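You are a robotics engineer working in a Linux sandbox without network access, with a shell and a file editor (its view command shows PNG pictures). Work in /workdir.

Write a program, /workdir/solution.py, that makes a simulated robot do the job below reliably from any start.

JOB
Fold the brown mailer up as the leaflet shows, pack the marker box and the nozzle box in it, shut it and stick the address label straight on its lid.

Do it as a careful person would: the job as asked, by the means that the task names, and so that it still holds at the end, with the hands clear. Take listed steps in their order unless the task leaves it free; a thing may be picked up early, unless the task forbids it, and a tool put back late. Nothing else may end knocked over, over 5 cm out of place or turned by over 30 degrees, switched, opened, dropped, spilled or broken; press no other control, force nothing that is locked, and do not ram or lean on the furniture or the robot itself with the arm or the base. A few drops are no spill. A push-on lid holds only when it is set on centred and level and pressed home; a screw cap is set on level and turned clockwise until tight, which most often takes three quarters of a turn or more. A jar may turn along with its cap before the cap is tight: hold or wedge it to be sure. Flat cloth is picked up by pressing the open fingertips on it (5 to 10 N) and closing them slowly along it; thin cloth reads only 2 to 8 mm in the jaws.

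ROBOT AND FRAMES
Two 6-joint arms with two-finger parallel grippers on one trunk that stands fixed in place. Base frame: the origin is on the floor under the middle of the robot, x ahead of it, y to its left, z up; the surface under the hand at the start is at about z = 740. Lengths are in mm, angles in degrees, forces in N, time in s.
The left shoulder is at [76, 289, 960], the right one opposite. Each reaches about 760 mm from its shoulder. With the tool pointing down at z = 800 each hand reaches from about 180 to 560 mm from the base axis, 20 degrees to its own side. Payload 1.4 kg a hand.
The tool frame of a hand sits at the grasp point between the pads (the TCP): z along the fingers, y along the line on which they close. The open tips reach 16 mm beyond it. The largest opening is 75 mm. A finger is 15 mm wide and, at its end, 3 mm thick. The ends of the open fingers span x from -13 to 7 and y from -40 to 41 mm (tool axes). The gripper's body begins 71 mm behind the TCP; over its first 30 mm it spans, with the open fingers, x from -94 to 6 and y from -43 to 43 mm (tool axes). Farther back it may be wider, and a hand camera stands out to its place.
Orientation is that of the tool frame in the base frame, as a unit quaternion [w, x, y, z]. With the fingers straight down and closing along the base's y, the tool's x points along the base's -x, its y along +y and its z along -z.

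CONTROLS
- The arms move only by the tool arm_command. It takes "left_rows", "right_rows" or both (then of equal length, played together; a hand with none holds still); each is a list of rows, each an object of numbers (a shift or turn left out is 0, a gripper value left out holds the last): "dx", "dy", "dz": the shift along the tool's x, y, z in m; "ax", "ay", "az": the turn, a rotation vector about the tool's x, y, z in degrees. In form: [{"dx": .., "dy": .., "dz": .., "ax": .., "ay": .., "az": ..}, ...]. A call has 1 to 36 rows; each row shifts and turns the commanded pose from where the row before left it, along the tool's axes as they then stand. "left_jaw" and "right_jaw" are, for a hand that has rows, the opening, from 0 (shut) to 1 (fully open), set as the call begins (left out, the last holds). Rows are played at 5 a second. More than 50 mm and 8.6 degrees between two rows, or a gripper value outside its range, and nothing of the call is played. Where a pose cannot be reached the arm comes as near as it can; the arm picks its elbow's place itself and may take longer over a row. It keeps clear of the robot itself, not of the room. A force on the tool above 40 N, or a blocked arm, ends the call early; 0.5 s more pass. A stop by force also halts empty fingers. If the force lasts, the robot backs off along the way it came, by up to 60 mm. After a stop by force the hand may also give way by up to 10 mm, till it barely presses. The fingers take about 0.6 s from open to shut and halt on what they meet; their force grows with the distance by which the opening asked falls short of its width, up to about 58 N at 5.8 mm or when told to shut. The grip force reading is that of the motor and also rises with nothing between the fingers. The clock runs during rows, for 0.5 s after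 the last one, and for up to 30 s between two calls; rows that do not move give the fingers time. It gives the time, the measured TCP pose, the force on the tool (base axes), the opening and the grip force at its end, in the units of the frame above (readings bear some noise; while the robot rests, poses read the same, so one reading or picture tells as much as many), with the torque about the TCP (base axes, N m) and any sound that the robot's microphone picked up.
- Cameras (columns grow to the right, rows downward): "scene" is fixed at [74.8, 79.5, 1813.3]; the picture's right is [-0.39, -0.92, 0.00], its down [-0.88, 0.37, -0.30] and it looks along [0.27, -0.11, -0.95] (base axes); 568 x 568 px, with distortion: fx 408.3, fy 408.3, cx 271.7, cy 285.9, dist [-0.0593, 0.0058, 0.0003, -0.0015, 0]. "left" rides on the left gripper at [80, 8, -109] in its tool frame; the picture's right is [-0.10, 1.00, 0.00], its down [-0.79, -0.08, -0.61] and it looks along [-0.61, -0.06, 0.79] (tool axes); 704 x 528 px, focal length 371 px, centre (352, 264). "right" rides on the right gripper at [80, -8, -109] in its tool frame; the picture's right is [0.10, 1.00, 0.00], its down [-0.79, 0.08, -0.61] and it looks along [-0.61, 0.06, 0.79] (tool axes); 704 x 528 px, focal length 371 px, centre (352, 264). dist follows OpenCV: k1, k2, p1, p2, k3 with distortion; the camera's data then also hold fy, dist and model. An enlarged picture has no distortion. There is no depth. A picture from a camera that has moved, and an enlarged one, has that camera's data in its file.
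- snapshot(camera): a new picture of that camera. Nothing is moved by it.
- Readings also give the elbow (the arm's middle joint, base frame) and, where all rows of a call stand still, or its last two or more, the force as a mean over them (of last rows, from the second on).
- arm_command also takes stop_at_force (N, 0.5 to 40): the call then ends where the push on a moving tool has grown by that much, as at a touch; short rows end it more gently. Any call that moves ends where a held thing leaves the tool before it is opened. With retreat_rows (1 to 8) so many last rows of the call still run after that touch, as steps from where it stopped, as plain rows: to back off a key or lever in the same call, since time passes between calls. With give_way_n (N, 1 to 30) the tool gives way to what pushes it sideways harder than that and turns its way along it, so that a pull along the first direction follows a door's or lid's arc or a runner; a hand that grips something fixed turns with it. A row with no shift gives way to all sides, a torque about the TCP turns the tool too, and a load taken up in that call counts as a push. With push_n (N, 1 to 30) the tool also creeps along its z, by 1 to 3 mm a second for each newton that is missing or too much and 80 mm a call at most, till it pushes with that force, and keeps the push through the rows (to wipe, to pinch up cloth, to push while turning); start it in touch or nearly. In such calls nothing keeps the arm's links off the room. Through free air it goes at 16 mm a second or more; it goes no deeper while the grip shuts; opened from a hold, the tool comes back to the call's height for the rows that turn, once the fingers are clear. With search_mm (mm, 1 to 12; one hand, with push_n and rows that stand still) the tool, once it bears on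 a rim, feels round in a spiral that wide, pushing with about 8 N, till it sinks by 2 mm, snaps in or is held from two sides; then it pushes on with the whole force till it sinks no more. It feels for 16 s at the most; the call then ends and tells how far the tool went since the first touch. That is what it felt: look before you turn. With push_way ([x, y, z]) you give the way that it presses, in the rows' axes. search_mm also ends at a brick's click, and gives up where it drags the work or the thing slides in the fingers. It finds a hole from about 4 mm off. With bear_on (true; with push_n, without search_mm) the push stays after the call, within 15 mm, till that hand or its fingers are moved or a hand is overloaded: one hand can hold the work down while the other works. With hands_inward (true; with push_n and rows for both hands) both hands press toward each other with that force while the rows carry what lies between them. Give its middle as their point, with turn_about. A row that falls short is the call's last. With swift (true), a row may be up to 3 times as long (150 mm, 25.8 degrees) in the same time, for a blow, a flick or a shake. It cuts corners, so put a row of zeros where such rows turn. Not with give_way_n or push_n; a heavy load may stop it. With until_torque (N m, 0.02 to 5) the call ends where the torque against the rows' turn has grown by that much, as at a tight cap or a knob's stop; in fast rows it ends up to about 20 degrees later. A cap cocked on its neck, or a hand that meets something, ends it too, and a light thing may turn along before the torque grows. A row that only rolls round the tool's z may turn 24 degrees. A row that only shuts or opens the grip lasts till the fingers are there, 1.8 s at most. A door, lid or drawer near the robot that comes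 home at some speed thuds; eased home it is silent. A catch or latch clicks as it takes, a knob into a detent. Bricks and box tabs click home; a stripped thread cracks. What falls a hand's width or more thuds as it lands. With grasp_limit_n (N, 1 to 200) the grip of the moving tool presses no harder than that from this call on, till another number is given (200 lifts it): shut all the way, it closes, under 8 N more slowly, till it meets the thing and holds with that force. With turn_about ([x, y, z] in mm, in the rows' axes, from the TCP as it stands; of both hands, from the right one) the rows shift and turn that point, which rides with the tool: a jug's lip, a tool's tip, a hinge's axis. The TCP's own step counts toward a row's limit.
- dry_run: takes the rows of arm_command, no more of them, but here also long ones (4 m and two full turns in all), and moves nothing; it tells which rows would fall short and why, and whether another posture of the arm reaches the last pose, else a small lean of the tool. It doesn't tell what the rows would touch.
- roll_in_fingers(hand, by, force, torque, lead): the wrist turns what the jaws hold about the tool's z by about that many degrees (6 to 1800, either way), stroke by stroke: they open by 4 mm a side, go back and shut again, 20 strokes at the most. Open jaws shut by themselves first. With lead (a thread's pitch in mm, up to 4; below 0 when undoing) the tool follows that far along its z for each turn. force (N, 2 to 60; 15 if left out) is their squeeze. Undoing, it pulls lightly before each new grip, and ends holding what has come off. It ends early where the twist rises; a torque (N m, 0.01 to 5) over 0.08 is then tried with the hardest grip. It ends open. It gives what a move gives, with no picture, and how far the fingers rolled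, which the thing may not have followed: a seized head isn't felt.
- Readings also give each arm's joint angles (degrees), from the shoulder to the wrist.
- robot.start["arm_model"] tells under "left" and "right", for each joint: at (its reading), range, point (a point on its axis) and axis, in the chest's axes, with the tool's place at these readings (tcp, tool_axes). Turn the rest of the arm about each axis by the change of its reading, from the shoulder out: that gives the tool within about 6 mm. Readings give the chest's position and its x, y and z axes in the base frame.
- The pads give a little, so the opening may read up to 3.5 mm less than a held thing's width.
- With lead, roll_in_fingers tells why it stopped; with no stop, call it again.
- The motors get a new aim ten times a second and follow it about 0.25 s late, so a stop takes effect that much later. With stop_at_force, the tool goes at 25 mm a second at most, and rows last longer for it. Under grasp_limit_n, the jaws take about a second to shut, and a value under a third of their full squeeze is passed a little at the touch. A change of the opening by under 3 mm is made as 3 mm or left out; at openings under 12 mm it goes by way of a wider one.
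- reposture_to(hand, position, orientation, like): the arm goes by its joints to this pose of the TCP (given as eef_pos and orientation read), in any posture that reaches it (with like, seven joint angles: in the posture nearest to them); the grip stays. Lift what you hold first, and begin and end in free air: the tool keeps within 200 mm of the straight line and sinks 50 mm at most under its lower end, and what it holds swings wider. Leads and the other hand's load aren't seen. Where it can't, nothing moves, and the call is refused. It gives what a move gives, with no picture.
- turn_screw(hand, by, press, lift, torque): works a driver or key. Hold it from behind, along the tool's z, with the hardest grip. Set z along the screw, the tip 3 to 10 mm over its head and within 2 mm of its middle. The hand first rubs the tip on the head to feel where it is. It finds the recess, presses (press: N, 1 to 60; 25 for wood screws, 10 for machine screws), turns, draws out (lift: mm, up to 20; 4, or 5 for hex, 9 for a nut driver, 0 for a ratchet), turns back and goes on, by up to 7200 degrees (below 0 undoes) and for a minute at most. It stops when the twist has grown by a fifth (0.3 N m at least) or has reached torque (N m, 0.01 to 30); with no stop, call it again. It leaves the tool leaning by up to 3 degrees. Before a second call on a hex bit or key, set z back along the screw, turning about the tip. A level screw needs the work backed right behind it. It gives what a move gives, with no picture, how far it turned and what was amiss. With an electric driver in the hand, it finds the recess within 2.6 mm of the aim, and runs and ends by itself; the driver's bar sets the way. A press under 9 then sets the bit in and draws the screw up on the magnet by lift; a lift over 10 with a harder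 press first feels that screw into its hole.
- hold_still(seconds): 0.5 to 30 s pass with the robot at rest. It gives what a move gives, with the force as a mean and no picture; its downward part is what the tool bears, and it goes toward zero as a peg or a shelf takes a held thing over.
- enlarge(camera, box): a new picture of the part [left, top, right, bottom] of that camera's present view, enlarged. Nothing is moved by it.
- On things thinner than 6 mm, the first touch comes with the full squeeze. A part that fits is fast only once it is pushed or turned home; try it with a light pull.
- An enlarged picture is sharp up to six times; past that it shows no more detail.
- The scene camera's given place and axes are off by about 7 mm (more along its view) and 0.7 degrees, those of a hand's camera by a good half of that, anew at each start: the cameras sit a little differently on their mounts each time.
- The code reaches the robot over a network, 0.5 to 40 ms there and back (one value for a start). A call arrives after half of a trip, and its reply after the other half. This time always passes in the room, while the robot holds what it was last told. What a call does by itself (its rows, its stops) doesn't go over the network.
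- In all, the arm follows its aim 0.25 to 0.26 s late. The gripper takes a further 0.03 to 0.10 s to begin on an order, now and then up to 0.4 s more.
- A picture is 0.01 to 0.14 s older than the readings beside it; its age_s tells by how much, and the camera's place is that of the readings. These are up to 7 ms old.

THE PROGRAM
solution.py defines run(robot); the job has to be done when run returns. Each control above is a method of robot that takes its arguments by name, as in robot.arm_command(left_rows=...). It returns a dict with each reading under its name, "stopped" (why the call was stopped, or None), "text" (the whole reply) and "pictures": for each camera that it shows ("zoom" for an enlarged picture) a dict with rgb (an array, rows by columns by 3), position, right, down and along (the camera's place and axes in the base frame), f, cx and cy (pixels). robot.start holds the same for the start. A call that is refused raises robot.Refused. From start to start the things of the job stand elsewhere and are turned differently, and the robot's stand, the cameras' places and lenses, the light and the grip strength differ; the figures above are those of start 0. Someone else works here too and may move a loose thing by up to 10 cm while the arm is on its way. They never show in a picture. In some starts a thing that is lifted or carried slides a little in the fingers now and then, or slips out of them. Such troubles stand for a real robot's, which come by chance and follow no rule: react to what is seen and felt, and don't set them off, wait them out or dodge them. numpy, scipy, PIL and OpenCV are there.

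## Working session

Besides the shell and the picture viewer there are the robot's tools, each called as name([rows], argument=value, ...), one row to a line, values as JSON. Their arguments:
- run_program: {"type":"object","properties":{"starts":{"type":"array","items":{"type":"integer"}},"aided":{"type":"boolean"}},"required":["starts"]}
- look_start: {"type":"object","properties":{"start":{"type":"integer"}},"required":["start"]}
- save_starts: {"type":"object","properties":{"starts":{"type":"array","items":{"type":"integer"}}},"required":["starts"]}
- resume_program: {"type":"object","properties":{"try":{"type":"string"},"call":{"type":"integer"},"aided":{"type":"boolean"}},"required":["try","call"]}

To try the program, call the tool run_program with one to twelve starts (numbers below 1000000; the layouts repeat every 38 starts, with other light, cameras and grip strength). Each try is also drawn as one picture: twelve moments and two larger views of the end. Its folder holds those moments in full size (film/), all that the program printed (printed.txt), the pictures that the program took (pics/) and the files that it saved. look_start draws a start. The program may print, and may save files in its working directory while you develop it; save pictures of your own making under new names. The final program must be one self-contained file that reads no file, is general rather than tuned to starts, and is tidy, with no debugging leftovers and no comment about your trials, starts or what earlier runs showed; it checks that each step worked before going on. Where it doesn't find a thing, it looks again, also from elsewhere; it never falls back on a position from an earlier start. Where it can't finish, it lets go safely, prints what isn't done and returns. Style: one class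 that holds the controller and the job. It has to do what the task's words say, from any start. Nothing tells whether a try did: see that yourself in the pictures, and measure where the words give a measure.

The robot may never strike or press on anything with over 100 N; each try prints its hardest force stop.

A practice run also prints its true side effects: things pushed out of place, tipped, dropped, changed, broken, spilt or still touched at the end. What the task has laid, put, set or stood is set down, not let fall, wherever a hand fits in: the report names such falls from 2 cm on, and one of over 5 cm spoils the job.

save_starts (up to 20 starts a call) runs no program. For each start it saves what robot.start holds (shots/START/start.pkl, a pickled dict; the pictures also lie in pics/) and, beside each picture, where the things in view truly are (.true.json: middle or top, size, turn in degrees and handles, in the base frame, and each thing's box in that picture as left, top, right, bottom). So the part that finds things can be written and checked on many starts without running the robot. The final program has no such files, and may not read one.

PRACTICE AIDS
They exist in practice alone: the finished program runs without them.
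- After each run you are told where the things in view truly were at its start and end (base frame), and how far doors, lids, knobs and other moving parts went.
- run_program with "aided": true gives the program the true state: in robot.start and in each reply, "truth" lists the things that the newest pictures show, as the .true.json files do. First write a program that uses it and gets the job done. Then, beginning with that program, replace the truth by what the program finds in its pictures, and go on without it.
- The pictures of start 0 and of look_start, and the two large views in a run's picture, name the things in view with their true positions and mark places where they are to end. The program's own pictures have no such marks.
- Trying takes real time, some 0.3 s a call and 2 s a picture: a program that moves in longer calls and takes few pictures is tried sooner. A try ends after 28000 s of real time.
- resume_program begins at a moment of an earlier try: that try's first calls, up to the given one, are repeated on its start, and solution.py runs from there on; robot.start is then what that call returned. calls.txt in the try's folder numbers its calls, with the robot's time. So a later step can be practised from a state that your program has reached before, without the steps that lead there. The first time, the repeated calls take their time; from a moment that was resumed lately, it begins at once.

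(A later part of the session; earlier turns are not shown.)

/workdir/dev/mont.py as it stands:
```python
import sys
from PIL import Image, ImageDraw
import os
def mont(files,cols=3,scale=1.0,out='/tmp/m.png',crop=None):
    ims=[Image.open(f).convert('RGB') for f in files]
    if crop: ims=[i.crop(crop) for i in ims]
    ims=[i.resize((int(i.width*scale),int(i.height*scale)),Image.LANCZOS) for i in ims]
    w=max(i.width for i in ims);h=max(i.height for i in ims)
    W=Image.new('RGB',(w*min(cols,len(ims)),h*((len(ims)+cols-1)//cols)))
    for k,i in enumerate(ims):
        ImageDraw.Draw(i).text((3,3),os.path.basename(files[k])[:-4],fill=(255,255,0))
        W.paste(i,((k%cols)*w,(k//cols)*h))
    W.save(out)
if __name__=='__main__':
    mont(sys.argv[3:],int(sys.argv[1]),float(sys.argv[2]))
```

```bash
cd /workdir; ls runs | tail -14; for k in 184 204 179 193 195 197 201 202 169 171 176 187; do echo "=== $k"; grep -E "PRINT|!!|Traceback" runs/086_start$k/log.txt | cut -c1-200 | head -30; done
```

```text
085_start151
085_start166
086_start169
086_start171
086_start176
086_start179
086_start184
086_start187
086_start193
086_start195
086_start197
086_start201
086_start202
086_start204
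=== 184
  !! 555 the marker box does not go down into the mailer
  PRINT Trouble while trying to pack the marker box: the marker box does not go down into the mailer.
  PRINT The mailer is folded, packed, shut and labelled.
=== 204
  PRINT The mailer is folded, packed, shut and labelled.
=== 179
  PRINT The mailer is folded, packed, shut and labelled.
=== 193
  PRINT Trouble while trying to prise up the front wall: the left arm was stopped: stopped in row 3 (left hand): the arm was blocked (hand on something outside); the commanded pose is now the measured
  !! 724 the mailer is not where it was
  PRINT Trouble while trying to fold the left wing: the mailer is not where it was.
  PRINT The mailer is folded, packed, shut and labelled.
=== 195
  !! 571 the left hand missed the nozzle box
  PRINT Trouble while trying to pack the nozzle box: the left hand missed the nozzle box.
  !! 586 the nozzle box has moved
  PRINT Trouble while trying to pack the nozzle box: the nozzle box has moved.
  !! 599 the nozzle box has moved
  PRINT Trouble while trying to pack the nozzle box: the nozzle box has moved.
  !! 612 the nozzle box has moved
  PRINT Trouble while trying to pack the nozzle box: the nozzle box has moved.
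  !! 625 the nozzle box has moved
  PRINT Trouble while trying to pack the nozzle box: the nozzle box has moved.
  !! 638 the nozzle box has moved
  PRINT Trouble while trying to pack the nozzle box: the nozzle box has moved.
  !! 648 six tries to pack the nozzle box have failed
  PRINT Trouble while trying to finish the job: six tries to pack the nozzle box have failed.
  PRINT Not done: pack the nozzle box, fold the right wing, fold the left wing, crease the tuck flap, shut the lid, stick the label on, press the label down.
=== 197
  PRINT The mailer is folded, packed, shut and labelled.
=== 201
  !! 517 the left hand missed the marker box
  PRINT Trouble while trying to pack the marker box: the left hand missed the marker box.
  PRINT The mailer is folded, packed, shut and labelled.
=== 202
  PRINT The mailer is folded, packed, shut and labelled.
=== 169
  PRINT The mailer is folded, packed, shut and labelled.
=== 171
  !! 728 the right hand missed the label
  PRINT Trouble while trying to stick the label on: the right hand missed the label.
  PRINT The mailer is folded, packed, shut and labelled.
=== 176
  PRINT Trouble while trying to finish the job: STOP: out of real time.
  PRINT Not done: stick the label on, press the label down.
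=== 187
  PRINT The mailer is folded, packed, shut and labelled.
```

```bash
cd /workdir; grep -n "== " runs/086_start195/log.txt | cut -c1-100; awk '/== 5[0-9][0-9] pack the nozzle/{f=1} f' runs/086_start195/log.txt | head -90 | cut -c1-220; ls runs/086_start195/ov | tr '\n' ' '
```

```text
4:== 55 fold the right back ear t=109 real=206 cpu=19
30:== 104 fold the left back ear t=180 real=348 cpu=21
56:== 154 prise up the front wall t=252 real=537 cpu=23
65:== 176 prise up the front wall t=305 real=810 cpu=91
89:== 222 raise the front wall t=369 real=961 cpu=94
106:== 259 fold the right front ear t=424 real=1074 cpu=96
119:== 290 fold the left front ear t=474 real=1179 cpu=98
128:== 308 fold the left front ear t=495 real=1224 cpu=99
141:== 337 raise the back wall t=546 real=1350 cpu=101
170:== 409 lock the first side wall t=652 real=1652 cpu=106
206:== 469 lock the second side wall t=764 real=1906 cpu=108
215:== 489 lock the second side wall t=789 real=1969 cpu=111
243:== 538 pack the marker box t=869 real=2170 cpu=113
257:== 564 pack the nozzle box t=905 real=2259 cpu=115
268:== 584 pack the nozzle box t=929 real=2316 cpu=119
275:== 597 pack the nozzle box t=942 real=2354 cpu=122
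282:== 610 pack the nozzle box t=952 real=2383 cpu=125
289:== 623 pack the nozzle box t=965 real=2414 cpu=127
296:== 636 pack the nozzle box t=975 real=2441 cpu=130
== 564 pack the nozzle box t=905 real=2259 cpu=115
  way pack nozzle box left (-1, 10, 0, 0) 0s
  locate 566 nozzle box l moved 3 0 err ? 0.90/52 0.97/56
     567 pack 1304 l at [-375.8  -38.1   37. ] lag [-0.4  2.   2. ] w 74.9 lead 0.5 
     570 pack 1304 l at [-375.1  -37.6   21.7] lag [-1.1  1.4 -7.7] w 74.9 lead 2.2 
  grip 571 l 0 -> 0.0 
  !! 571 the left hand missed the nozzle box
  PRINT Trouble while trying to pack the nozzle box: the left hand missed the nozzle box.
     572 lift 602 l at [-374.3  -37.4   73.7] lag [-1.8  1.3  0.3] w 0.0 lead 1.0 
  look 577 step slr moved 0 M(385,30,-88) err ? 0.85/433  0.3s
discover 583 nb [316. 407.] -33 ?
== 584 pack the nozzle box t=929 real=2316 cpu=119
  way pack nozzle box left (-1, 10, 0, 0) 0s
  !! 586 the nozzle box has moved
  locate 586 nozzle box l moved 2 2 err ? 0.22/13 0.21/12
  PRINT Trouble while trying to pack the nozzle box: the nozzle box has moved.
  look 590 step slr moved 0 M(385,30,-88) err ? 0.85/425  0.2s
discover 596 nb [316. 406.] -33 ?
== 597 pack the nozzle box t=942 real=2354 cpu=122
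  way pack nozzle box left (-1, 20, 0, 0) 0s
  !! 599 the nozzle box has moved
  locate 599 nozzle box l moved 29 7 err ? 0.29/17 0.38/22
  PRINT Trouble while trying to pack the nozzle box: the nozzle box has moved.
  look 603 step slr moved 0 M(385,30,-88) err ? 0.86/428  0.2s
discover 609 nb [317. 407.] -77 ?
== 610 pack the nozzle box t=952 real=2383 cpu=125
  way pack nozzle box left (-1, 20, 0, 0) 0s
  !! 612 the nozzle box has moved
  locate 612 nozzle box l moved 7 3 err ? 0.31/18 0.28/16
  PRINT Trouble while trying to pack the nozzle box: the nozzle box has moved.
  look 616 step slr moved 0 M(385,30,-88) err ? 0.85/433  0.2s
discover 622 nb [317. 406.] -33 ?
== 623 pack the nozzle box t=965 real=2414 cpu=127
  way pack nozzle box left (-1, 0, 0, 0) 0s
  !! 625 the nozzle box has moved
  locate 625 nozzle box l moved 3 2 err ? 0.17/10 0.17/10
  PRINT Trouble while trying to pack the nozzle box: the nozzle box has moved.
  look 629 step slr moved 0 M(385,30,-88) err ? 0.86/435  0.2s
discover 635 nb [316. 406.] -33 ?
== 636 pack the nozzle box t=975 real=2441 cpu=130
  way pack nozzle box left (-1, 0, 0, 0) 0s
  !! 638 the nozzle box has moved
  locate 638 nozzle box l moved 1 1 err ? 0.17/10 0.19/11
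  PRINT Trouble while trying to pack the nozzle box: the nozzle box has moved.
  look 642 step slr moved 0 M(385,30,-88) err ? 0.85/433  0.2s
discover 648 nb [316. 406.] -33 ?
  !! 648 six tries to pack the nozzle box have failed
  PRINT Trouble while trying to finish the job: six tries to pack the nozzle box have failed.
  PRINT Not done: pack the nozzle box, fold the right wing, fold the left wing, crease the tuck flap, shut the lid, stick the label on, press the label down.
103.jpg 103.pkl 109.jpg 109.pkl 117.jpg 117.pkl 134.jpg 134.pkl 153.jpg 153.pkl 158.jpg 158.pkl 175.jpg 175.pkl 181.jpg 181.pkl 204.jpg 204.pkl 221.jpg 221.pkl 227.jpg 227.pkl 236.jpg 236.pkl 258.jpg 258.pkl 263.jpg 263.pkl 271.jpg 271.pkl 289.jpg 289.pkl 294.jpg 294.pkl 307.jpg 307.pkl 312.jpg 312.pkl 320.jpg 320.pkl 336.jpg 336.pkl 341.jpg 341.pkl 351.jpg 351.pkl 365.jpg 365.pkl 369.jpg 369.pkl 382.jpg 382.pkl 386.jpg 386.pkl 399.jpg 399.pkl 408.jpg 408.pkl 413.jpg 413.pkl 468.jpg 468.pkl 473.jpg 473.pkl 488.jpg 488.pkl 493.jpg 493.pkl 5.jpg 5.pkl 537.jpg 537.pkl 54.jpg 54.pkl 540.jpg 540.pkl 549.jpg 549.pkl 558.jpg 558.pkl 563.jpg 563.pkl 566.jpg 566.pkl 577.jpg 577.pkl 583.jpg 583.pkl 586.jpg 586.pkl 590.jpg 590.pkl 596.jpg 596.pkl 599.jpg 599.pkl 60.jpg 60.pkl 603.jpg 603.pkl 609.jpg 609.pkl 612.jpg 612.pkl 616.jpg 616.pkl 622.jpg 622.pkl 625.jpg 625.pkl 629.jpg 629.pkl 635.jpg 635.pkl 638.jpg 638.pkl 642.jpg 642.pkl 648.jpg 648.pkl 67.jpg 67.pkl 84.jpg 84.pkl 
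```

```bash
cd /workdir; cat w/lid.py; cat w/eye.py
```

```text
from ops import *


class Lid(Ops):
    def grasp(self, name, end, lean, skew, side, high=0):
        """A pose with the fingers on the long sides of a box."""
        camera = rot(Z * skew) @ self.where[name][:3, 0] * end
        R = tilt(camera, (-camera, lean), (np.cross(Z, camera), side))
        return pose(self.where[name][:3, 3] + (high - 4 + abs(side) / 3) * Z, R)

    def pack(self, name, h, grip):
        """Takes a box by its long sides and lays it in the mailer, on what is there already."""
        self.allow('board', *BOXES)
        self.travel(h, (self.grasp(name, *grip) @ pose([20, 0, -90]), FREE), 75)
        self.locate(name, [h])
        source, above = self.where[name], self.grasp(name, *grip, 45)
        for high in (25, 0):
            self.move(h, [(self.grasp(name, *grip, high), FREE)], 8 + high / 2)
            self.expect(np.linalg.norm(self.lag(h)) < 11, f'the {h} hand does not get to the {name}')
            if high:
                self.settle(h, 1.5)
        self.pinch(h, name, 20, 38)
        try:
            self.stow(name, h, above, grip[1], abs(grip[3]))
        except RuntimeError:
            self.where[name] = source
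            if self.loaded(h) and not self.dry:
                self.lift(h, 70)
                self.travel(h, (above, FREE))
            raise
        self.locate(name, [h])
        self.expect(self.tick_off(name), f'the {name} does not lie in the middle of the mailer')

    def tick_off(self, name, slack=0):
        """Counts a box as packed if it leaves room for the wings and the tuck flap."""
        corners = put(inv(self.M), corners_of(self.parts(name)))
        if (np.abs(corners[:, :2] - [0, 3]) < np.add([80, 49], slack)).all():
            del self.where[name]
            self.packed += (name,)
        return name in self.packed

    def loaded(self, h):
        """Whether the hand holds a box."""
        return self.jaw[h] == 0 and self.reading[h + '_width'] > 38

    def stow(self, name, h, above, lean, side):
        """Carries the box in the hand over the side wall and sets it down."""
        u, floor = SIDE[h] * X, 2 * MID + 20 * len(self.packed)
        R = rot(X * 7) @ tilt(u, (-u, lean))
        middle = R @ put(inv(self.tool(h)), self.where[name][:3, 3])

        def way(x, y, z, press=0):
            return self.place(x * u + y * Y + (z + side / 2) * Z - middle, R, -press * Z)

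        def carry(*waypoints):
            self.move(h, waypoints)
            self.expect(self.loaded(h), f'the {name} has slipped out')

        carry((above, FREE))
        carry(way(190, -20, 95))
        self.look()
        self.allow('mailer', 'board', *BOXES)
        carry(way(190, -20, 95), way(0, -12, 92))
        self.settle(h, 1.5)
        self.move(h, [way(0, -2, floor + 24), way(0, -2, floor + 12, 2)], 8)
        self.expect(self.lag(h)[2] > -7, f'the {name} does not go down into the mailer')
        self.grip(h, min(75, self.reading[h + '_width'] + 12))
        self.move(h, [way(0, -10, 75), way(20, -16, 110)], 10)
        self.where[name] = self.M @ pose([0, -2, floor + 10])

    def set_down(self, h):
        """Lowers the box in the hand till it rests on something."""
        G = self.meant(h)
        for z in np.arange(G[2, 3], 4, -8):
            if self.lag(h)[2] > -5:
                self.move(h, [self.place([*G[:2, 3], z], G[:3, :3])])

    def wing(self, h):
        """Pushes a wing of the upright lid round from behind as far as it goes, while the other hand holds the tray down."""
        u, name = SIDE[h] * X, f'{h} wing'
        rest = np.clip(self.angles[name], 0, 75)

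        def way(a, push=0, off=0, high=0):
            along, behind = rot(-SIDE[h] * a * Z) @ u, rot(-SIDE[h] * a * Z) @ Y
            p = 82.3 * u + (56.4 - 1.5 * push * behind[1]) * Y + (112 + high) * Z + 40 * along + (6 + off) * behind
            R = tilt(heading(-90 - 20 * SIDE[h]), (Y, np.interp(a, (0, 75, 150), (-10, 10, 46))), (-u, 52))
            return self.place(p, R, -push * behind)

        self.hold(OTHER[h], -10 * u - 5 * Y + 43 * Z, 0, 35, 15, -68)
        self.travel(h, way(rest, off=16, high=20), 0)
        self.verify()
        self.move(h, [way(rest, off=10)], 8)
        self.settle(h, 1.5)
        self.move(h, [way(rest, 1)] + [way(a, 3 if 50 < a < 120 else 4) for a in np.linspace(rest + 10, 155, 11)], 6)
        self.wait(13)
        self.move(h, [way(a, 4 * (a - 80) / 75) for a in (140, 120, 100, 80)] + [way(80, off=20)], 10)
        self.angles[name] = 92.

    def crease(self, h, top=75):
        """Pinches the tuck flap and turns it forward."""
        u, rest = SIDE[h] * X, np.clip(self.angles['tuck flap'], 0, 30)

        def way(t, back=0, press=0):
            F = folded(np.eye(4), {'back wall': 90, 'tuck flap': t})['tuck flap']
            R = F[:3, :3] @ frame(rot(Z * -SIDE[h] * 35) @ -Y, u)
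            return self.place(put(F, 40 * u + (231 + 18) * Y + MID * Z) - back * R[:, 2], R, press * (-Z - .3 * Y))

        self.travel(h, way(rest, 60), 36)
        self.verify()
        self.move(h, [way(rest, 50)])
        self.settle(h, 1.5)
        self.move(h, [way(rest)], 10)
        self.pinch(h, 'tuck flap', 30)
        self.move(h, [way(t, 0, 6) for t in np.linspace(rest, top, 9)], turn=4)
        self.wait(8)
        self.angles['tuck flap'] = rest = .65 * (top - 13)
        self.move(h, [way(t, 0, 6 * (t - rest) / (top - rest)) for t in np.linspace(top, rest, 4)[1:]])
        self.grip(h, 26)
        self.move(h, [way(rest, 60)])

    def shut(self, h):
        """Combs the tuck flap down, takes it and the lid between the fingers, steers it behind the front wall and presses the lid home."""
        u, rest = SIDE[h] * X, self.angles['tuck flap']

        def comb(t, push=0, high=0):
            lid = np.interp(t, (45, 70, 90, 125), (0, 6, 6, 0))
            F = folded(np.eye(4), {'back wall': 90, 'lid': lid, 'tuck flap': t})['tuck flap']
            R = tilt(u, (-u, 30), (Y, np.interp(t, (37, 125), (12, 0))))
            return self.finger(put(F, 20 * u + (231 + 44) * Y) + high * Z, R, -Y, 66, push * F[:3, 2])

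        def corner(lid, press, lean, depth=36, sway=0):
            F = folded(np.eye(4), {'back wall': 90, 'lid': lid})['lid']
            R = tilt(u, (-u, np.interp(lid, (0, 60), (30, 15))), (Y, lean))
            return self.finger(put(F, (20 + sway) * u + (231 - depth) * Y), R, Y, self.jaw[h], np.interp(lid, (0, 15, 25), (0, 1.5, 0)) * F[:3, 2] - press * Z)

        self.travel(h, comb(rest - 26, high=30), 66)
        self.verify()
        self.move(h, [comb(rest - 26)], 10)
        self.settle(h, 1.5)
        for angles in np.array_split(np.linspace(rest - 14, 115, 9), 3):
            self.move(h, [comb(t, np.interp(t, (rest, 100), (0, 3.5))) for t in angles], 8)
        self.jaw[h] = 38
        self.move(h, [corner(0, 4, -8)], 6, grasp_limit_n=200)
        for angles in ((8, 16), (25, 36), (48, 60), (70,)):
            self.move(h, [corner(a, np.interp(a, (15, 30, 50), (5, 3, 2)), .65 * a - 8) for a in angles], 15, 8)
        self.jaw[h] = 42
        for sway, press in ((0, 3.5), (7, 5.5), (-7, 7.5), (0, 9)):
            self.move(h, [corner(74, press, 32, 32, sway)], 15, 8)
            if self.lag(h)[2] > -7:
                break
        if self.lag(h)[2] <= -7:
            self.jaw[h] = 75
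            self.move(h, [corner(62, 0, 24, 32), corner(45, 0, 15, 32)], 8, 4)
            self.lift(h, 70)
            raise RuntimeError('the lid is stuck on its way down')
        for a, self.jaw[h], lean in ((76, 50, 24), (78, 60, 16), (80, 72, 10)):
            self.move(h, [corner(a, press, lean, 32)], 15, 8)
        self.move(h, [corner(a, max(press, more), 6, 28) for a, more in ((86, 4), (90, 8), (90, 14))], 5)
        self.wait(8)
        self.lift(h, 50)
        self.angles.update({'lid': 90., 'tuck flap': 90.})

    def press(self, h, turn):
        """Presses a lid that has risen a little home again."""
        self.hold(h, (0, -35, 63 + 1.6 * (90 - self.angles['lid'])), 60, 12, 4, turn)
        G = self.meant(h)
        G[2, 3] = 66
        self.bear(h, G, -14 * Z)
        self.wait(8)
        self.pressed = True
        self.angles.update({'lid': 90., 'tuck flap': 90.})

    def label(self, *grip):
        if not self.peeled:
            self.take_label('right', *grip)
        self.lay_label('right', *grip)

    def take_label(self, h, end, lean, slant):
        """Peels the label off its feeder by its free end."""
        def way(y, z):
            return self.where['label'] @ pose(y * Y + z * Z + swung(Y, lean, self.jaw[h] / 2), tilt(end * X, (Y, lean)) @ rot(Y * slant)), FREE

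        self.allow('label', 'feeder')
        self.jaw[h] = 40
        self.travel(h, way(-60, 40))
        self.locate('label', ['scene', h])
        self.move(h, [way(-53, 5), way(-46, -14)], 10)
        self.settle(h)
        self.move(h, [way(-30, -14), way(-29, 2), way(-21, 4)], 3)
        for self.jaw[h] in (27, 14):
            self.move(h, [way(-21, 4)], 4)
        self.jaw[h] = 0
        self.move(h, [way(-21, 4)] * 4, 2, grasp_limit_n=6)
        self.pinch(h, 'label', 6, 0)
        self.move(h, [way(.23 * n - 21, .64 * n) for n in (20, 35, 50, 64)] + [way(-6, 80), way(-30, 110)], 4)
        self.expect(self.reading[h + '_width'] > 0, 'the label has slipped out')
        self.peeled = end, lean, slant

    def lay_label(self, h, end, lean, slant):
        """Rolls the label onto the lid, far end first, and lets go of it while the other hand presses that end on."""
        g, R = OTHER[h], tilt(end * X, (Y, lean - 9)) @ rot(Y * slant)

        def way(n, high=0, back=0):
            return self.place(SPOT + [0, .34 * n - 23 - back, .75 * n + high] + swung(Y, lean - 9, self.jaw[h] / 2), R)

        self.allow('mailer')
        self.travel(h, way(67, 55))
        self.travel(g, self.touch(g, -20, 28, 85), 0)
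        self.verify()
        self.move(h, [way(67, 45), way(67, 12)], 8)
        self.settle(h)
        self.move(h, [way(n) for n in (64, 45, 25, 8)], 4)
        self.labelled = True
        self.move(g, [self.touch(g, 0, 25, 12)])
        self.settle(g)
        self.move(g, [self.touch(g, 0, 25, 2), self.touch(g, 0, 25, 0, 8)], 6)
        self.jaw[h], self.peeled = 14, None
        self.move(h, [way(8)] * 2)
        self.move(h, [way(8, 3, 50), way(8, 50, 50)], 5)

    def touch(self, h, x, y, high, force=0):
        """A waypoint on or over the label on the lid."""
        return self.place(SPOT + [x, y, 1.5 + high], tilt(SIDE[h] * X, (-SIDE[h] * X, 28)), -force * Z)

    def dab(self, h):
        """Presses all of the label down."""
        self.travel(h, self.touch(h, -13, 27, 45), 12)
        self.verify()
        for y in (27, 0, -27):
            for x in (-13, 13):
                self.move(h, [self.touch(h, x, y, *how) for how in ((14,), (2,), (0, 8), (0, 8), (2,), (14,))], 8)
        self.dabbed = True
from ctl import *


class Eye(Ctl):
    # ---- seeing

    def view(self, camera, picture):
        """A picture with its camera's pose on what carries it, and that carrier's joint readings."""
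        U, _, V = np.linalg.svd(np.c_[picture['right'], picture['down'], picture['along']])
        given, fixed = pose(picture['position'], U @ V), camera == 'scene'
        view = SimpleNamespace(camera=camera, rgb=picture['rgb'], f=picture['f'], centre=np.array([picture['cx'], picture['cy']]),
                               seat=given if fixed else inv(self.read(camera)) @ given, q=None if fixed else self.joints(camera))
        view.C = self.eye(view, view.q)
        return view

    def eye(self, view, q):
        """The true pose of a view's camera when its arm reads q."""
        error = self.mount[view.camera]
        seat = pose(view.seat[:3, 3] + error[:3], rot(error[3:]) @ view.seat[:3, :3])
        return seat if q is None else self.tool(view.camera, q) @ seat

    def hide(self, view, names=()):
        """Marks what the arms and the named things cover in a view, and with these things all that lies off the table."""
        view.hidden = silhouette(view.rgb.shape[:2], self.parts(*names), lambda P: project(view, P)[0])
        view.hidden = cv2.dilate(view.hidden, np.ones((9, 9), 'u1'))
        if names:
            v, u = np.indices(view.hidden.shape, 'f4')
            dx, dz = ((u - view.centre[0]) * row[0] + (v - view.centre[1]) * row[1] + view.f * row[2] for row in view.C[[0, 2]])
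            x = view.C[0, 3] + dx * (TABLE - view.C[2, 3]) / np.minimum(dz, -1)
            view.hidden[(x < self.table[0]) | (x > self.table[1])] = 1
        for h in HANDS:
            centres, radii = self.spheres(h, self.joints(h), self.reading[h + '_width'])
            for u, scale, r in zip(*project(view, centres), radii):
                if scale * r < .45 * view.f:
                    cv2.circle(view.hidden, u.round().astype(int).tolist(), int(scale * (1.2 * r + 4)), 1, -1)
        return view

    def shoot(self, camera, points=None, names=()):
        """A new picture; that of the scene camera is enlarged to the points."""
        if camera != 'scene':
            return self.hide(self.view(camera, self.call('snapshot', camera=camera)['pictures'][camera]), names)
        u, size = project(self.lens[camera], points)[0], len(self.lens[camera].rgb)
        half = np.clip(np.ptp(u, axis=0).max() / 2 + 12, 45, size / 2)
        middle = np.clip((u.min(0) + u.max(0)) / 2, half, size - half)
        return self.hide(self.view(camera, self.call('enlarge', camera=camera, box=[*map(float, middle - half), *map(float, middle + half)])['pictures']['zoom']), names)

    def views(self, name, cameras=('scene', *HANDS), margin=25):
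        """New pictures from those cameras that have the thing in sight."""
        parts, views = self.parts(name), []
        others = [n for n in self.where if n != name] if name == 'mailer' else []
        for camera in cameras:
            lens = SimpleNamespace(**vars(self.lens[camera]))
            lens.C = self.eye(lens, None if camera == 'scene' else self.joints(camera))
            if len(self.contour(self.hide(lens, others), parts)[0]) > 15:
                points = corners_of(parts)
                views.append(self.shoot(camera, np.r_[points + margin, points - margin, points + margin * (X - Y), points - margin * (X - Y)], others))
        return views

    def contour(self, view, parts):
        """The rim points (level, index) that bound a thing's silhouette in a view, and the way out of it at each."""
        P, along = rims_of(parts), np.concatenate([body.along @ F[:3, :3].T for F, body in parts])
        out = unit(np.cross(along, P[0] - view.C[:3, 3]) + 1e-9)
        out = np.array([-out, out]) * np.where((out * (P[1] - P[0])).sum(-1) < 0, -1, 1)[:, None]
        u, scale = project(view, P)
        mask = silhouette(view.rgb.shape[:2], parts, lambda Q: project(view, Q)[0]) | view.hidden
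        clear = (sample(view.hidden, u, 1) == 0) & (scale < view.f / 30)
        for far in (.3, 3):
            clear &= sample(mask, project(view, P + out * (far + 1.5 / scale)[..., None])[0], 1) == 0
< truncated lines 301-325 >
...oints[:, None] + out[:, None] * steps[..., None])[0]
                values, covered = np.cumsum(sample(image, u), 1), np.cumsum(sample(view.hidden, u, 1), 1)
                edges = (2 * values[:, 4:-4] - values[:, :-8] - values[:, 8:]) / 4 * (covered[:, 8:] == covered[:, :-8])
                peak = np.clip((edges * (1 - np.linspace(-.6, .6, edges.shape[1]) ** 2)).argmax(1), 1, edges.shape[1] - 2)
                a, b, c = (edges[np.arange(len(peak)), peak + i] for i in (-1, 0, 1))
                miss = (peak - 12.5 + np.clip((a - c) / (2 * (a - 2 * b + c) - 1e-6), -1, 1)) * steps[:, 18]
                rows = np.zeros((len(index), len(x)))
                rows[:, :count], rows[:, k:k + 3] = (slopes[:, level, index] * out).sum(-1).T, np.radians(np.cross(rays, out))
                J.append(rows[b > .14])
                misses.append(miss[b > .14])
                shown += len(index)
            J, misses, d = np.concatenate(J), np.concatenate(misses), np.zeros(len(x))
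            for _ in range(5):
                rest = misses - J @ d
                weight = 1 / (1 + (rest / max(.9, reach / 4)) ** 2) / 6
                known = J.T @ (J * weight[:, None]) + np.diag(prior)
                d = np.linalg.solve(known, J.T @ (weight * misses) - prior * x)
            x = x + d
        met = np.sum(np.abs(rest) < 1.8)
        return SimpleNamespace(M=state(x)[0], angles=state(x)[1], met=met, share=met / max(shown, 1), cov=np.linalg.inv(known)[:6, :6])

    def search(self, views, name, middle, span, yaws, z=None, cell=4, whole=True):
        """The pose within `span` of `middle` where a thing's silhouette stands out best in the pictures."""
        z = (TABLE if name == 'mailer' else SHAPES[name][0]) if z is None else z
        size = np.linalg.norm(corners_of(bodies(name, np.eye(4), self.angles)), axis=1).max()
        k, (m, n) = int(1.15 * size / cell) + 8, (np.ones(2) * span / cell).astype(int)
        grid = np.stack(np.meshgrid(np.arange(-m - k, m + k + 1) * cell + middle[0], np.arange(-n - k, n + k + 1) * cell + middle[1], z, indexing='ij'), -1)[:, :, 0]
        tops = []
        for view in views:
            u = project(view, grid)[0]
            seen = (sample(view.hidden, u, 1) == 0).astype('f4')
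            tops.append((seen, seen * sample(likeness(view.rgb, name, whole * project(view, grid[m + k, n + k])[1]), u)))
        best = []
        for yaw in yaws:
            sums, parts = np.zeros((2, 2, 2 * m + 1, 2 * n + 1)), bodies(name, flat(*middle[:2], yaw, z), self.angles)
            for view, top in zip(views, tops):
                eye = view.C[:3, 3]
                inside = silhouette((2 * k + 1,) * 2, parts, lambda P: ((eye + (P - eye) * (eye[2] - z) / np.maximum(eye[2] - P[:, 2:], 20))[:, 1::-1] - middle[1::-1]) / cell + k)
                ring = cv2.dilate(inside, np.ones((9, 9), 'u1')) - inside
                sums += [[cv2.matchTemplate(image, (mask / max(mask.sum(), 1)).astype('f4'), cv2.TM_CCORR) for image in top] for mask in (inside, ring)]
            means = sums[:, 1] / (sums[:, 0] + 1e-3)
            score = (means[0] - means[1]) * np.sqrt(np.clip(sums[:, 0].min(0) / .8, 0, 1))
            i, j = np.unravel_index(score.argmax(), score.shape)
            best.append((score[i, j], middle[0] + (i - m) * cell, middle[1] + (j - n) * cell, yaw))
        score, *found = max(best)
        return flat(*found, z), score

    def vantages(self, h, point, count, far=(190, 340)):
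        """Postures, as unlike each other as may be, in which the hand's camera looks at the point."""
        q = self.random.uniform([-95, -10, 20, -50, 50, -108], [95, 100, 150, 80, 130, 108], (60000, 6))
        tools = self.tool(h, q)
        seen = np.einsum('nji,nj->ni', tools[:, :3, :3], point - tools[:, :3, 3])
        Q = put(inv(self.lens[h].seat), seen)
        q = q[(tools[:, 2, 2] < -.6) & (Q[:, 2] > far[0]) & (Q[:, 2] < far[1]) & (np.abs(Q[:, 0]) < .4 * Q[:, 2]) &
              (np.abs(Q[:, 1] / Q[:, 2] + .28) < .22) & (np.abs(tools[:, 1, 3] - point[1]) < 200) &
              (tools[:, 2, :3] @ self.lens[h].seat[:3, 3] + tools[:, 2, 3] > point[2] + 175)]
        q = q[self.clearance(h, q, 75) > 45]
        chosen = []
        while len(chosen) < min(count, len(q)):
            apart = [np.linalg.norm((q - p) * [1, 1, 1, 1, 1.5, .7], axis=1) for p in chosen or [q.mean(0)]]
            chosen.append(q[np.min(apart, 0).argmax() if chosen else apart[0].argmin()])
        return sorted(chosen, key=lambda p: p[5])

    def find(self, views, name, middle=(450, 0), span=(280, 620), z=None):
        """Searches the pictures for a thing and fits it there; None if nothing looks like it."""
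        cell, least = {'mailer': (6, .35), 'leaflet': (6, .33), 'board': (4, .3), 'label': (3, .6)}.get(name, (3, .22))
        yaws = np.arange(*{'mailer': (-180, 180), 'leaflet': (-108, -71)}.get(name, (-180, 0)), 6)
        M, score = self.search(views, name, np.array(middle), np.array(span), yaws, z, cell, False)
        M, near = self.search(views, name, M[:3, 3], 10 * cell, yaws, z, cell)
        if max(score, near * (name not in BOXES)) < least:
            return None
        M = self.search(views, name, M[:3, 3], 5 * cell, yaw_of(M) + np.arange(-6, 7, 2), z, cell)[0]
        return self.refine(views, name, M)

    def refine(self, views, name, M):
        return self.fit(views, name, M, [12, 12, .01, .01, .01, 5], reaches=(12, 8, 5, 3, 2))

    def discover(self, *names, least=0):
        """Finds things on the table. The hands look from at least so many more places, and from others while any is missing."""
        views = [self.shoot('scene', np.array([(x, y, TABLE) for x in (150, 750) for y in (-620, 620)]))] + [self.shoot(h) for h in HANDS]
        missing = list(names)
        for count, (h, x, y) in enumerate(((None, 0, 0), ('left', 460, 340), ('right', 480, -390), ('left', 380, 120), ('right', 380, -150),
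                                           ('left', 350, 420), ('right', 350, -480))):
            for q in self.vantages(h, np.array([x, y, TABLE + 40]), 1, (300, 440)) if h else ():
                self.travel(h, (self.tool(h, q), FREE), 75)
                views.append(self.shoot(h))
                self.park(h)
            for name in list(missing) * (count >= least):
                near = {'mailer': ((400, -40), (210, 350)), 'leaflet': ((620, 0), (240, 620)),
                        'board': (self.where.get(BOXES[0], np.eye(4))[:2, 3], (140, 140))}
                if fit := self.find(views, name, *near.get(name, ())):
                    self.where[name] = fit.M
                    missing.remove(name)
            if not missing:
                return
        raise RuntimeError(f"cannot find the {' or the '.join(missing)}")

    def scan(self, views, M, hinge):
        """The angle of a hinge at which the mailer's silhouette best covers the brown in the pictures."""
        angles = np.arange(0, 97, 4)
        gains = -np.abs(angles - self.angles[hinge]) * 8.
        for view in views:
            worth = (np.clip(likeness(view.rgb, 'mailer'), 0, 1) - .5) * (view.hidden == 0) / project(view, M[:3, 3])[1] ** 2
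            for i, angle in enumerate(angles):
                parts = bodies('mailer', M, {**self.angles, hinge: angle})
                gains[i] += worth[silhouette(worth.shape, parts, lambda P: project(view, P)[0]) > 0].sum()
        return float(angles[gains.argmax()])

    def match(self, views, M, hinges):
        """Fits the mailer from M on: first its place, then the angles of the named hinges as well."""
        spread, before = [8, 8, .01, .01, .01, 3], self.angles
        fit = self.fit(views, 'mailer', M, spread)
        if hinges:
            self.angles = dict(before)
            for hinge in hinges:
                self.angles[hinge] = self.scan(views, fit.M, hinge)
            fit = self.fit(views, 'mailer', fit.M, spread, dict.fromkeys(hinges, 5))
        self.angles = before
        return fit

    def look(self, *hinges):
        """Finds the mailer anew, with the angles of the named hinges. Tells how far it lies from where it was thought to be."""
        if self.dry:
            return 0
        before = self.M
        fit = self.match(self.views('mailer'), before, hinges)
        if fit.share < .65:
            views = self.views('mailer', margin=120)
            moved = self.match(views, self.search(views, 'mailer', before[:3, 3], 140, yaw_of(before) + np.arange(-40, 41, 4))[0], hinges)
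            fit = moved if moved.share > fit.share + .1 else fit
        self.where['mailer'], self.angles, self.share = flat(*fit.M[:2, 3], yaw_of(fit.M)), fit.angles, fit.share
        far, turn = gap(before, self.M)
        return far + 2 * turn

    def locate(self, name, cameras):
        """Finds a small thing anew near its last place, and gives up the move if it has gone."""
        if not self.dry:
            before, views = self.where[name], self.views(name, cameras, 40)
            fit, found = self.refine(views, name, before), self.find(views, name, before[:2, 3], (45, 45), before[2, 3])
            self.expect(found, f'the {name} is not where it was')
            fit = found if found.met > 1.1 * fit.met else fit
            self.where[name] = M = fit.M if fit.M[:3, 0] @ before[:3, 0] > 0 else fit.M @ flat(0, 0, 180, 0)
            self.expect(fit.share > .45 and gap(M, before)[0] < 22 and gap(M, before)[1] < 20, f'the {name} has moved')

    def fingertips(self, h, views):
        """Pixels of the open fingers' ends, which are dark in all of the hand's pictures."""
        red, lens = np.max([view.rgb[..., 0] for view in views], 0).astype('f4'), SimpleNamespace(**vars(self.lens[h]))
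        lens.C, found = lens.seat, []
        for u, v in project(lens, FINGER_ENDS)[0].astype(int):
            patch = cv2.resize(red[v - 40:v + 50, u - 40:u + 40], None, fx=4, fy=4, interpolation=cv2.INTER_CUBIC)
            dark = patch < (np.percentile(patch[:80], 30) + np.percentile(patch[-100:], 15)) / 2
            _, labels, sizes, _ = cv2.connectedComponentsWithStats(cv2.morphologyEx(dark.astype('u1'), cv2.MORPH_OPEN, np.ones((9, 9), 'u1')))
            rows, columns = np.nonzero(labels == 1 + sizes[1:, 4].argmax())
            found.append([u - 40.5 + (columns[rows < rows.min() + 12].mean() + .5) / 4, v - 40.5 + rows.min() / 4])
        return np.array(found)

    def adjust(self, sights, ends):
        """Solves for the errors of joints, trunk and cameras that make all sights of the flat blank agree."""
        spread = np.r_[np.tile([1, 1, 1, 2, 2.5, 2.5, 3, 3, 3, .3, .3, .3], 2), 10, 10, 8, .5, .5, 1, 5, .5, 1, 30, 30, 10]
        start, trunk = self.M, pose([0, 0, 900])
        weights = [np.linalg.inv(np.linalg.cholesky(cov / 4 + np.diag([.7] * 3 + [.17] * 3) ** 2 * (view.camera != 'scene'))) for view, _, cov in sights]

        def misses(x):
            errors = x * spread
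            for i, h in enumerate(HANDS):
                self.offset[h], self.mount[h] = errors[12 * i:12 * i + 6], errors[12 * i + 6:12 * i + 12]
            self.mount['scene'], self.stand = errors[24:30], trunk @ nudge(np.r_[0, 0, errors[30:33], 0]) @ inv(trunk)
            self.where['mailer'], out = start @ flat(*errors[33:], 0), [x]
            for (view, seen, _), weight in zip(sights, weights):
                E = inv(self.eye(view, view.q) @ seen) @ self.M
                out.append(weight @ np.r_[E[:3, 3], np.degrees(cv2.Rodrigues(E[:3, :3])[0][:, 0])])
            for h in HANDS:
                lens = SimpleNamespace(**{**vars(self.lens[h]), 'C': self.eye(self.lens[h], None)})
                out.append((project(lens, FINGER_ENDS)[0] - ends[h]).ravel() / .8)
            return np.concatenate(out)

        x = np.zeros(36)
        for scale in (100, 10, 4, 3, 3):
            rest = misses(x)
            J = np.array([misses(x + 1e-3 * e) - rest for e in np.eye(36)]).T * 1e3
            weight = np.r_[np.ones(36), 1 / (1 + (rest[36:] / scale) ** 2)]
            x -= np.linalg.solve(J.T @ (J * weight[:, None]), J.T @ (weight * rest))
        return misses(x)

    def calibrate(self):
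        """Looks at the flat blank from many postures to learn where the hands and cameras truly are."""
        for _ in range(3):
            views = self.views('mailer', ['scene'])
            for h in HANDS:
                for q in self.vantages(h, self.M[:3, 3], 9):
                    self.travel(h, (self.tool(h, q), FREE), 75)
                    views.append(self.shoot(h, names=['leaflet', 'board']))
                self.park(h)
            if self.solve_errors(views + self.views('mailer', ['scene'])):
                self.find_table(views)
                return
            self.discover('mailer')
        raise RuntimeError('the pictures of the blank do not agree')

    def solve_errors(self, views):
        """Calibrates from pictures of the flat blank; false if the blank moved between them."""
        ends = {h: self.fingertips(h, [view for view in views if view.camera == h]) for h in HANDS}
        for reaches in ((24, 16, 10, 6, 4, 2.5, 2), (8, 5, 3, 2, 2)):
            sights = []
            for view in views:
                view.C, M = self.eye(view, view.q), self.M
                if reaches[0] > 10:
                    M = self.search([view], 'mailer', M[:3, 3], 42, yaw_of(M) + np.arange(-6, 7, 3), cell=6)[0]
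                fit = self.fit([view], 'mailer', M, [30, 30, 20, 4, 4, 4], reaches=reaches, wobble=.01)
                if fit.share > .6 and fit.met > 30:
                    sights.append((view, inv(view.C) @ fit.M, fit.cov))
            misses = self.adjust(sights, ends)[36:-8].reshape(-1, 6)
        good = [view.camera for (view, _, _), miss in zip(sights, misses) if np.linalg.norm(miss) < 8]
        return min(map(good.count, HANDS)) >= 5 and good.count('scene') == 2

    def find_table(self, views):
        """Finds the table's front and back edge, where its grey gives way to the redder floor."""
        ahead = np.arange(160, 1100, 3.)
        grid, green, count = np.array([[(x, y, TABLE) for y in range(-300, 301, 10)] for x in ahead]), 0, 0
        for view in views:
            view.C = self.eye(view, view.q)
            u = project(view, grid)[0]
            seen = sample(view.hidden | silhouette(view.hidden.shape, self.parts('mailer', 'leaflet'), lambda P: project(view, P)[0]), u, 1) == 0
            r, g, b = (sample(view.rgb[..., c].astype('f4'), u) for c in range(3))
            green, count = green + (seen * np.clip((g - r) / (r + g + b + 40), -.03, .03)).sum(1), count + seen.sum(1)
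        front, back = ahead <= max(160, self.M[0, 3] - 100), ahead > self.M[0, 3] + 250
        least = min(-.012, (np.median((green / (count + 3))[~front & ~back]) - .03) / 2)
        sums = np.r_[0, np.cumsum((green - least * count) / (count + 10))[:-1]]
        self.table = ahead[sums[front].argmin()], ahead[back][sums[back].argmax()]
```

```bash
cd /workdir; R=runs/086_start195; python dev/mont.py 2 1 $R/ov/540.jpg $R/ov/566.jpg $R/ov/586.jpg $R/ov/599.jpg; sed -n 243,257p $R/log.txt | cut -c1-200; echo; awk '/pack the marker/{f=1} f' runs/086_start201/log.txt | head -24 | cut -c1-220; awk '/pack the marker/{f=1} f' runs/086_start184/log.txt | head -40 | cut -c1-220
```

```text
== 538 pack the marker box t=869 real=2170 cpu=113
  way pack marker box left (-1, 10, 0, 0) 0s
  locate 540 marker box l moved 3 1 err ? 0.82/74 0.84/76
     541 pack 1304 l at [-318.7 -111.8   38.3] lag [0.3 1.5 0.7] w 74.9 lead 0.6 
     543 pack 1304 l at [-318.  -113.2   12.1] lag [-0.5  2.9  1.9] w 74.9 lead 0.5 
  grip 544 l 0 -> 47.2 
     545 carry 1342 l at [-319.1 -110.2   58. ] lag [ 0.7 -0.1  1. ] w 47.2 lead 1.1 
     546 carry 1342 l at [-195.1  -25.2   82.7] lag [2.3 3.3 4. ] w 47.2 lead 1.4 
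  look 549 stow slr moved 1 M(392,30,-89) err ? 0.92/369  0.2s
     550 carry 1342 l at [ -4.3 -16.8  82. ] lag [1.4 2.9 1.6] w 47.2 lead 1.1 
     555 stow 1351 l at [-5.5 -7.2  8.4] lag [ 2.7  3.3 -1.9] w 47.2 lead 1.8 
     557 stow 1354 l at [-23.  -18.4  99.2] lag [0.1 0.5 2.5] w 59.3 lead 1.0 
  locate 558 marker box l moved 10 0 err ? 0.73/66 0.73/66
  look 563 step slr moved 9 M(385,30,-88) err ? 0.86/438  0.2s
== 564 pack the nozzle box t=905 real=2259 cpu=115

== 511 pack the marker box t=864 real=2404 cpu=125
  way pack marker box left (1, 10, 0, 0) 0s
  locate 513 marker box l moved 5 1 err ? 0.91/82 0.91/82
     514 pack 1304 l at [-368.2   -2.9   38.4] lag [-2.   2.2  0.6] w 74.9 lead 0.9 
     516 pack 1304 l at [-371.3   -1.4   24.3] lag [  1.1   0.7 -10.3] w 74.9 lead 2.4 
  grip 517 l 0 -> 0.0 
  !! 517 the left hand missed the marker box
  PRINT Trouble while trying to pack the marker box: the left hand missed the marker box.
     518 lift 602 l at [-370.    -1.6   74.6] lag [-0.2  0.9 -0.6] w 0.0 lead 0.9 
  look 522 step sl moved 0 M(395,28,-89) err ? 0.97/314  0.1s
discover 528 mb [414. 374.] -103 ?
== 529 pack the marker box t=891 real=2459 cpu=127
  way pack marker box left (1, 10, 0, 0) 0s
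  locate 531 marker box l moved 4 1 err ? 0.62/56 0.62/56
     532 pack 1304 l at [-344.9   20.8   38. ] lag [-1.2  2.8  1. ] w 74.7 lead 1.1 
     534 pack 1304 l at [-345.8   22.3   24.2] lag [ -0.3   1.4 -10.2] w 74.5 lead 2.3 
  grip 535 l 0 -> 46.5 
     536 carry 1342 l at [-344.4   23.8   58.2] lag [-1.6 -0.2  0.8] w 46.5 lead 0.9 
     537 carry 1342 l at [-189.5  -33.9   95.9] lag [-0.6  3.6  2.7] w 46.5 lead 0.9 
  look 539 stow sl moved 1 M(396,28,-89) err ? 0.93/296  0.2s
     540 carry 1342 l at [ -1.6 -23.3  92.2] lag [1.4 1.1 3.3] w 46.5 lead 1.3 
     542 stow 1351 l at [ -1.6 -15.2  20.7] lag [ 1.4  2.9 -2.4] w 46.5 lead 1.9 
     544 stow 1354 l at [-19.3 -28.1 111.5] lag [-0.8  1.9  2.1] w 58.5 lead 0.9 
  locate 545 marker box l moved 18 1 err ? 0.28/20 0.85/66
== 541 pack the marker box t=931 real=2285 cpu=84
  way pack marker box left (1, 10, 0, 0) 0s
  locate 543 marker box l moved 3 2 err ? 0.86/77 0.86/77
     544 pack 1304 l at [-194.7  -85.2   38.2] lag [1.2 0.9 0.8] w 75.1 lead 0.6 
     546 pack 1304 l at [-193.8  -88.    12.9] lag [0.3 3.7 1.1] w 75.1 lead 0.8 
  grip 547 l 0 -> 47.2 
     548 carry 1342 l at [-191.4  -85.6   59.8] lag [-2.1  1.3 -0.8] w 47.2 lead 0.7 
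     549 carry 1342 l at [-195.1  -22.8   84.1] lag [0.8 2.8 3.6] w 47.2 lead 0.9 
  look 552 stow slr moved 0 M(393,1,-90) err ? 0.88/227  0.2s
     553 carry 1342 l at [ -6.1 -14.8  82.2] lag [1.8 2.9 2.4] w 47.2 lead 0.9 
     555 stow 1351 l at [-0.4 -5.3 18.6] lag [ -3.8   3.4 -11.2] w 47.2 lead 2.8 
  !! 555 the marker box does not go down into the mailer
     556 lift 602 l at [-6.9 -2.8 74.5] lag [2.6 0.9 2.9] w 47.2 lead 1.0 
  PRINT Trouble while trying to pack the marker box: the marker box does not go down into the mailer.
     558 set_down 1362 l at [-193.6  -88.5   55.1] lag [0.1 3.9 3.9] w 47.2 lead 0.7 
     559 set_down 1362 l at [-194.2  -87.9   47.3] lag [0.6 3.3 3.7] w 47.2 lead 0.5 
     560 set_down 1362 l at [-194.4  -88.5   39.2] lag [0.8 3.9 3.8] w 47.2 lead 0.5 
     561 set_down 1362 l at [-194.6  -89.1   31.9] lag [1.  4.5 3.1] w 47.2 lead 0.5 
     562 set_down 1362 l at [-194.6  -89.1   24.6] lag [1.  4.5 2.4] w 47.2 lead 0.5 
     563 set_down 1362 l at [-194.8  -89.    21.6] lag [ 1.2  4.4 -2.6] w 47.2 lead 1.7 
     564 set_down 1362 l at [-194.1  -84.4   17.3] lag [ 0.5 -0.2 -6.3] w 47.3 lead 2.0 
     565 bear 971 l at [-193.8  -83.    15.8] lag [ 0.2 -1.6 -4.8] w 47.2 lead 1.8 
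     567 lift 602 l at [-195.4  -90.9   71.3] lag [ 1.7 -0.7 -0.7] w 61.0 lead 0.7 
  look 572 step slr moved 4 M(392,1,-88) err ? 0.99/376  0.2s
discover 578 mb [359. 197.] -180 ?
== 579 pack the marker box t=983 real=2422 cpu=88
  way pack marker box left (1, 10, 0, 0) 0s
  locate 581 marker box l moved 1 1 err ? 0.82/74 0.82/74
     582 pack 1304 l at [-196.1  -31.1   38.2] lag [0.8 1.6 0.8] w 75.1 lead 0.8 
     587 pack 1304 l at [-196.1  -31.5   13.6] lag [0.8 2.  0.4] w 75.1 lead 0.9 
  grip 588 l 0 -> 47.2 
     589 carry 1342 l at [-195.5  -30.5   58.1] lag [0.2 1.  0.9] w 47.2 lead 0.9 
     590 carry 1342 l at [-193.   -21.2   87.7] lag [0.7 2.3 1.5] w 47.2 lead 0.7 
  look 593 stow slr moved 0 M(392,1,-88) err ? 0.87/238  0.2s
     594 carry 1342 l at [ -3.4 -11.8  84.2] lag [1.1 1.  2.1] w 47.2 lead 0.7 
     596 stow 1351 l at [-5.6 -5.8  9.3] lag [ 3.4  4.9 -0.2] w 47.2 lead 1.5 
     598 stow 1354 l at [-22.5 -16.1 102.7] lag [0.3 1.3 1.6] w 59.0 lead 1.0 
  locate 599 marker box l moved 7 2 err ? 0.78/70 0.82/71
  look 604 step slr moved 7 M(389,2,-87) err ? 0.97/369  0.2s
== 605 pack the nozzle box t=1021 real=2501 cpu=90
```

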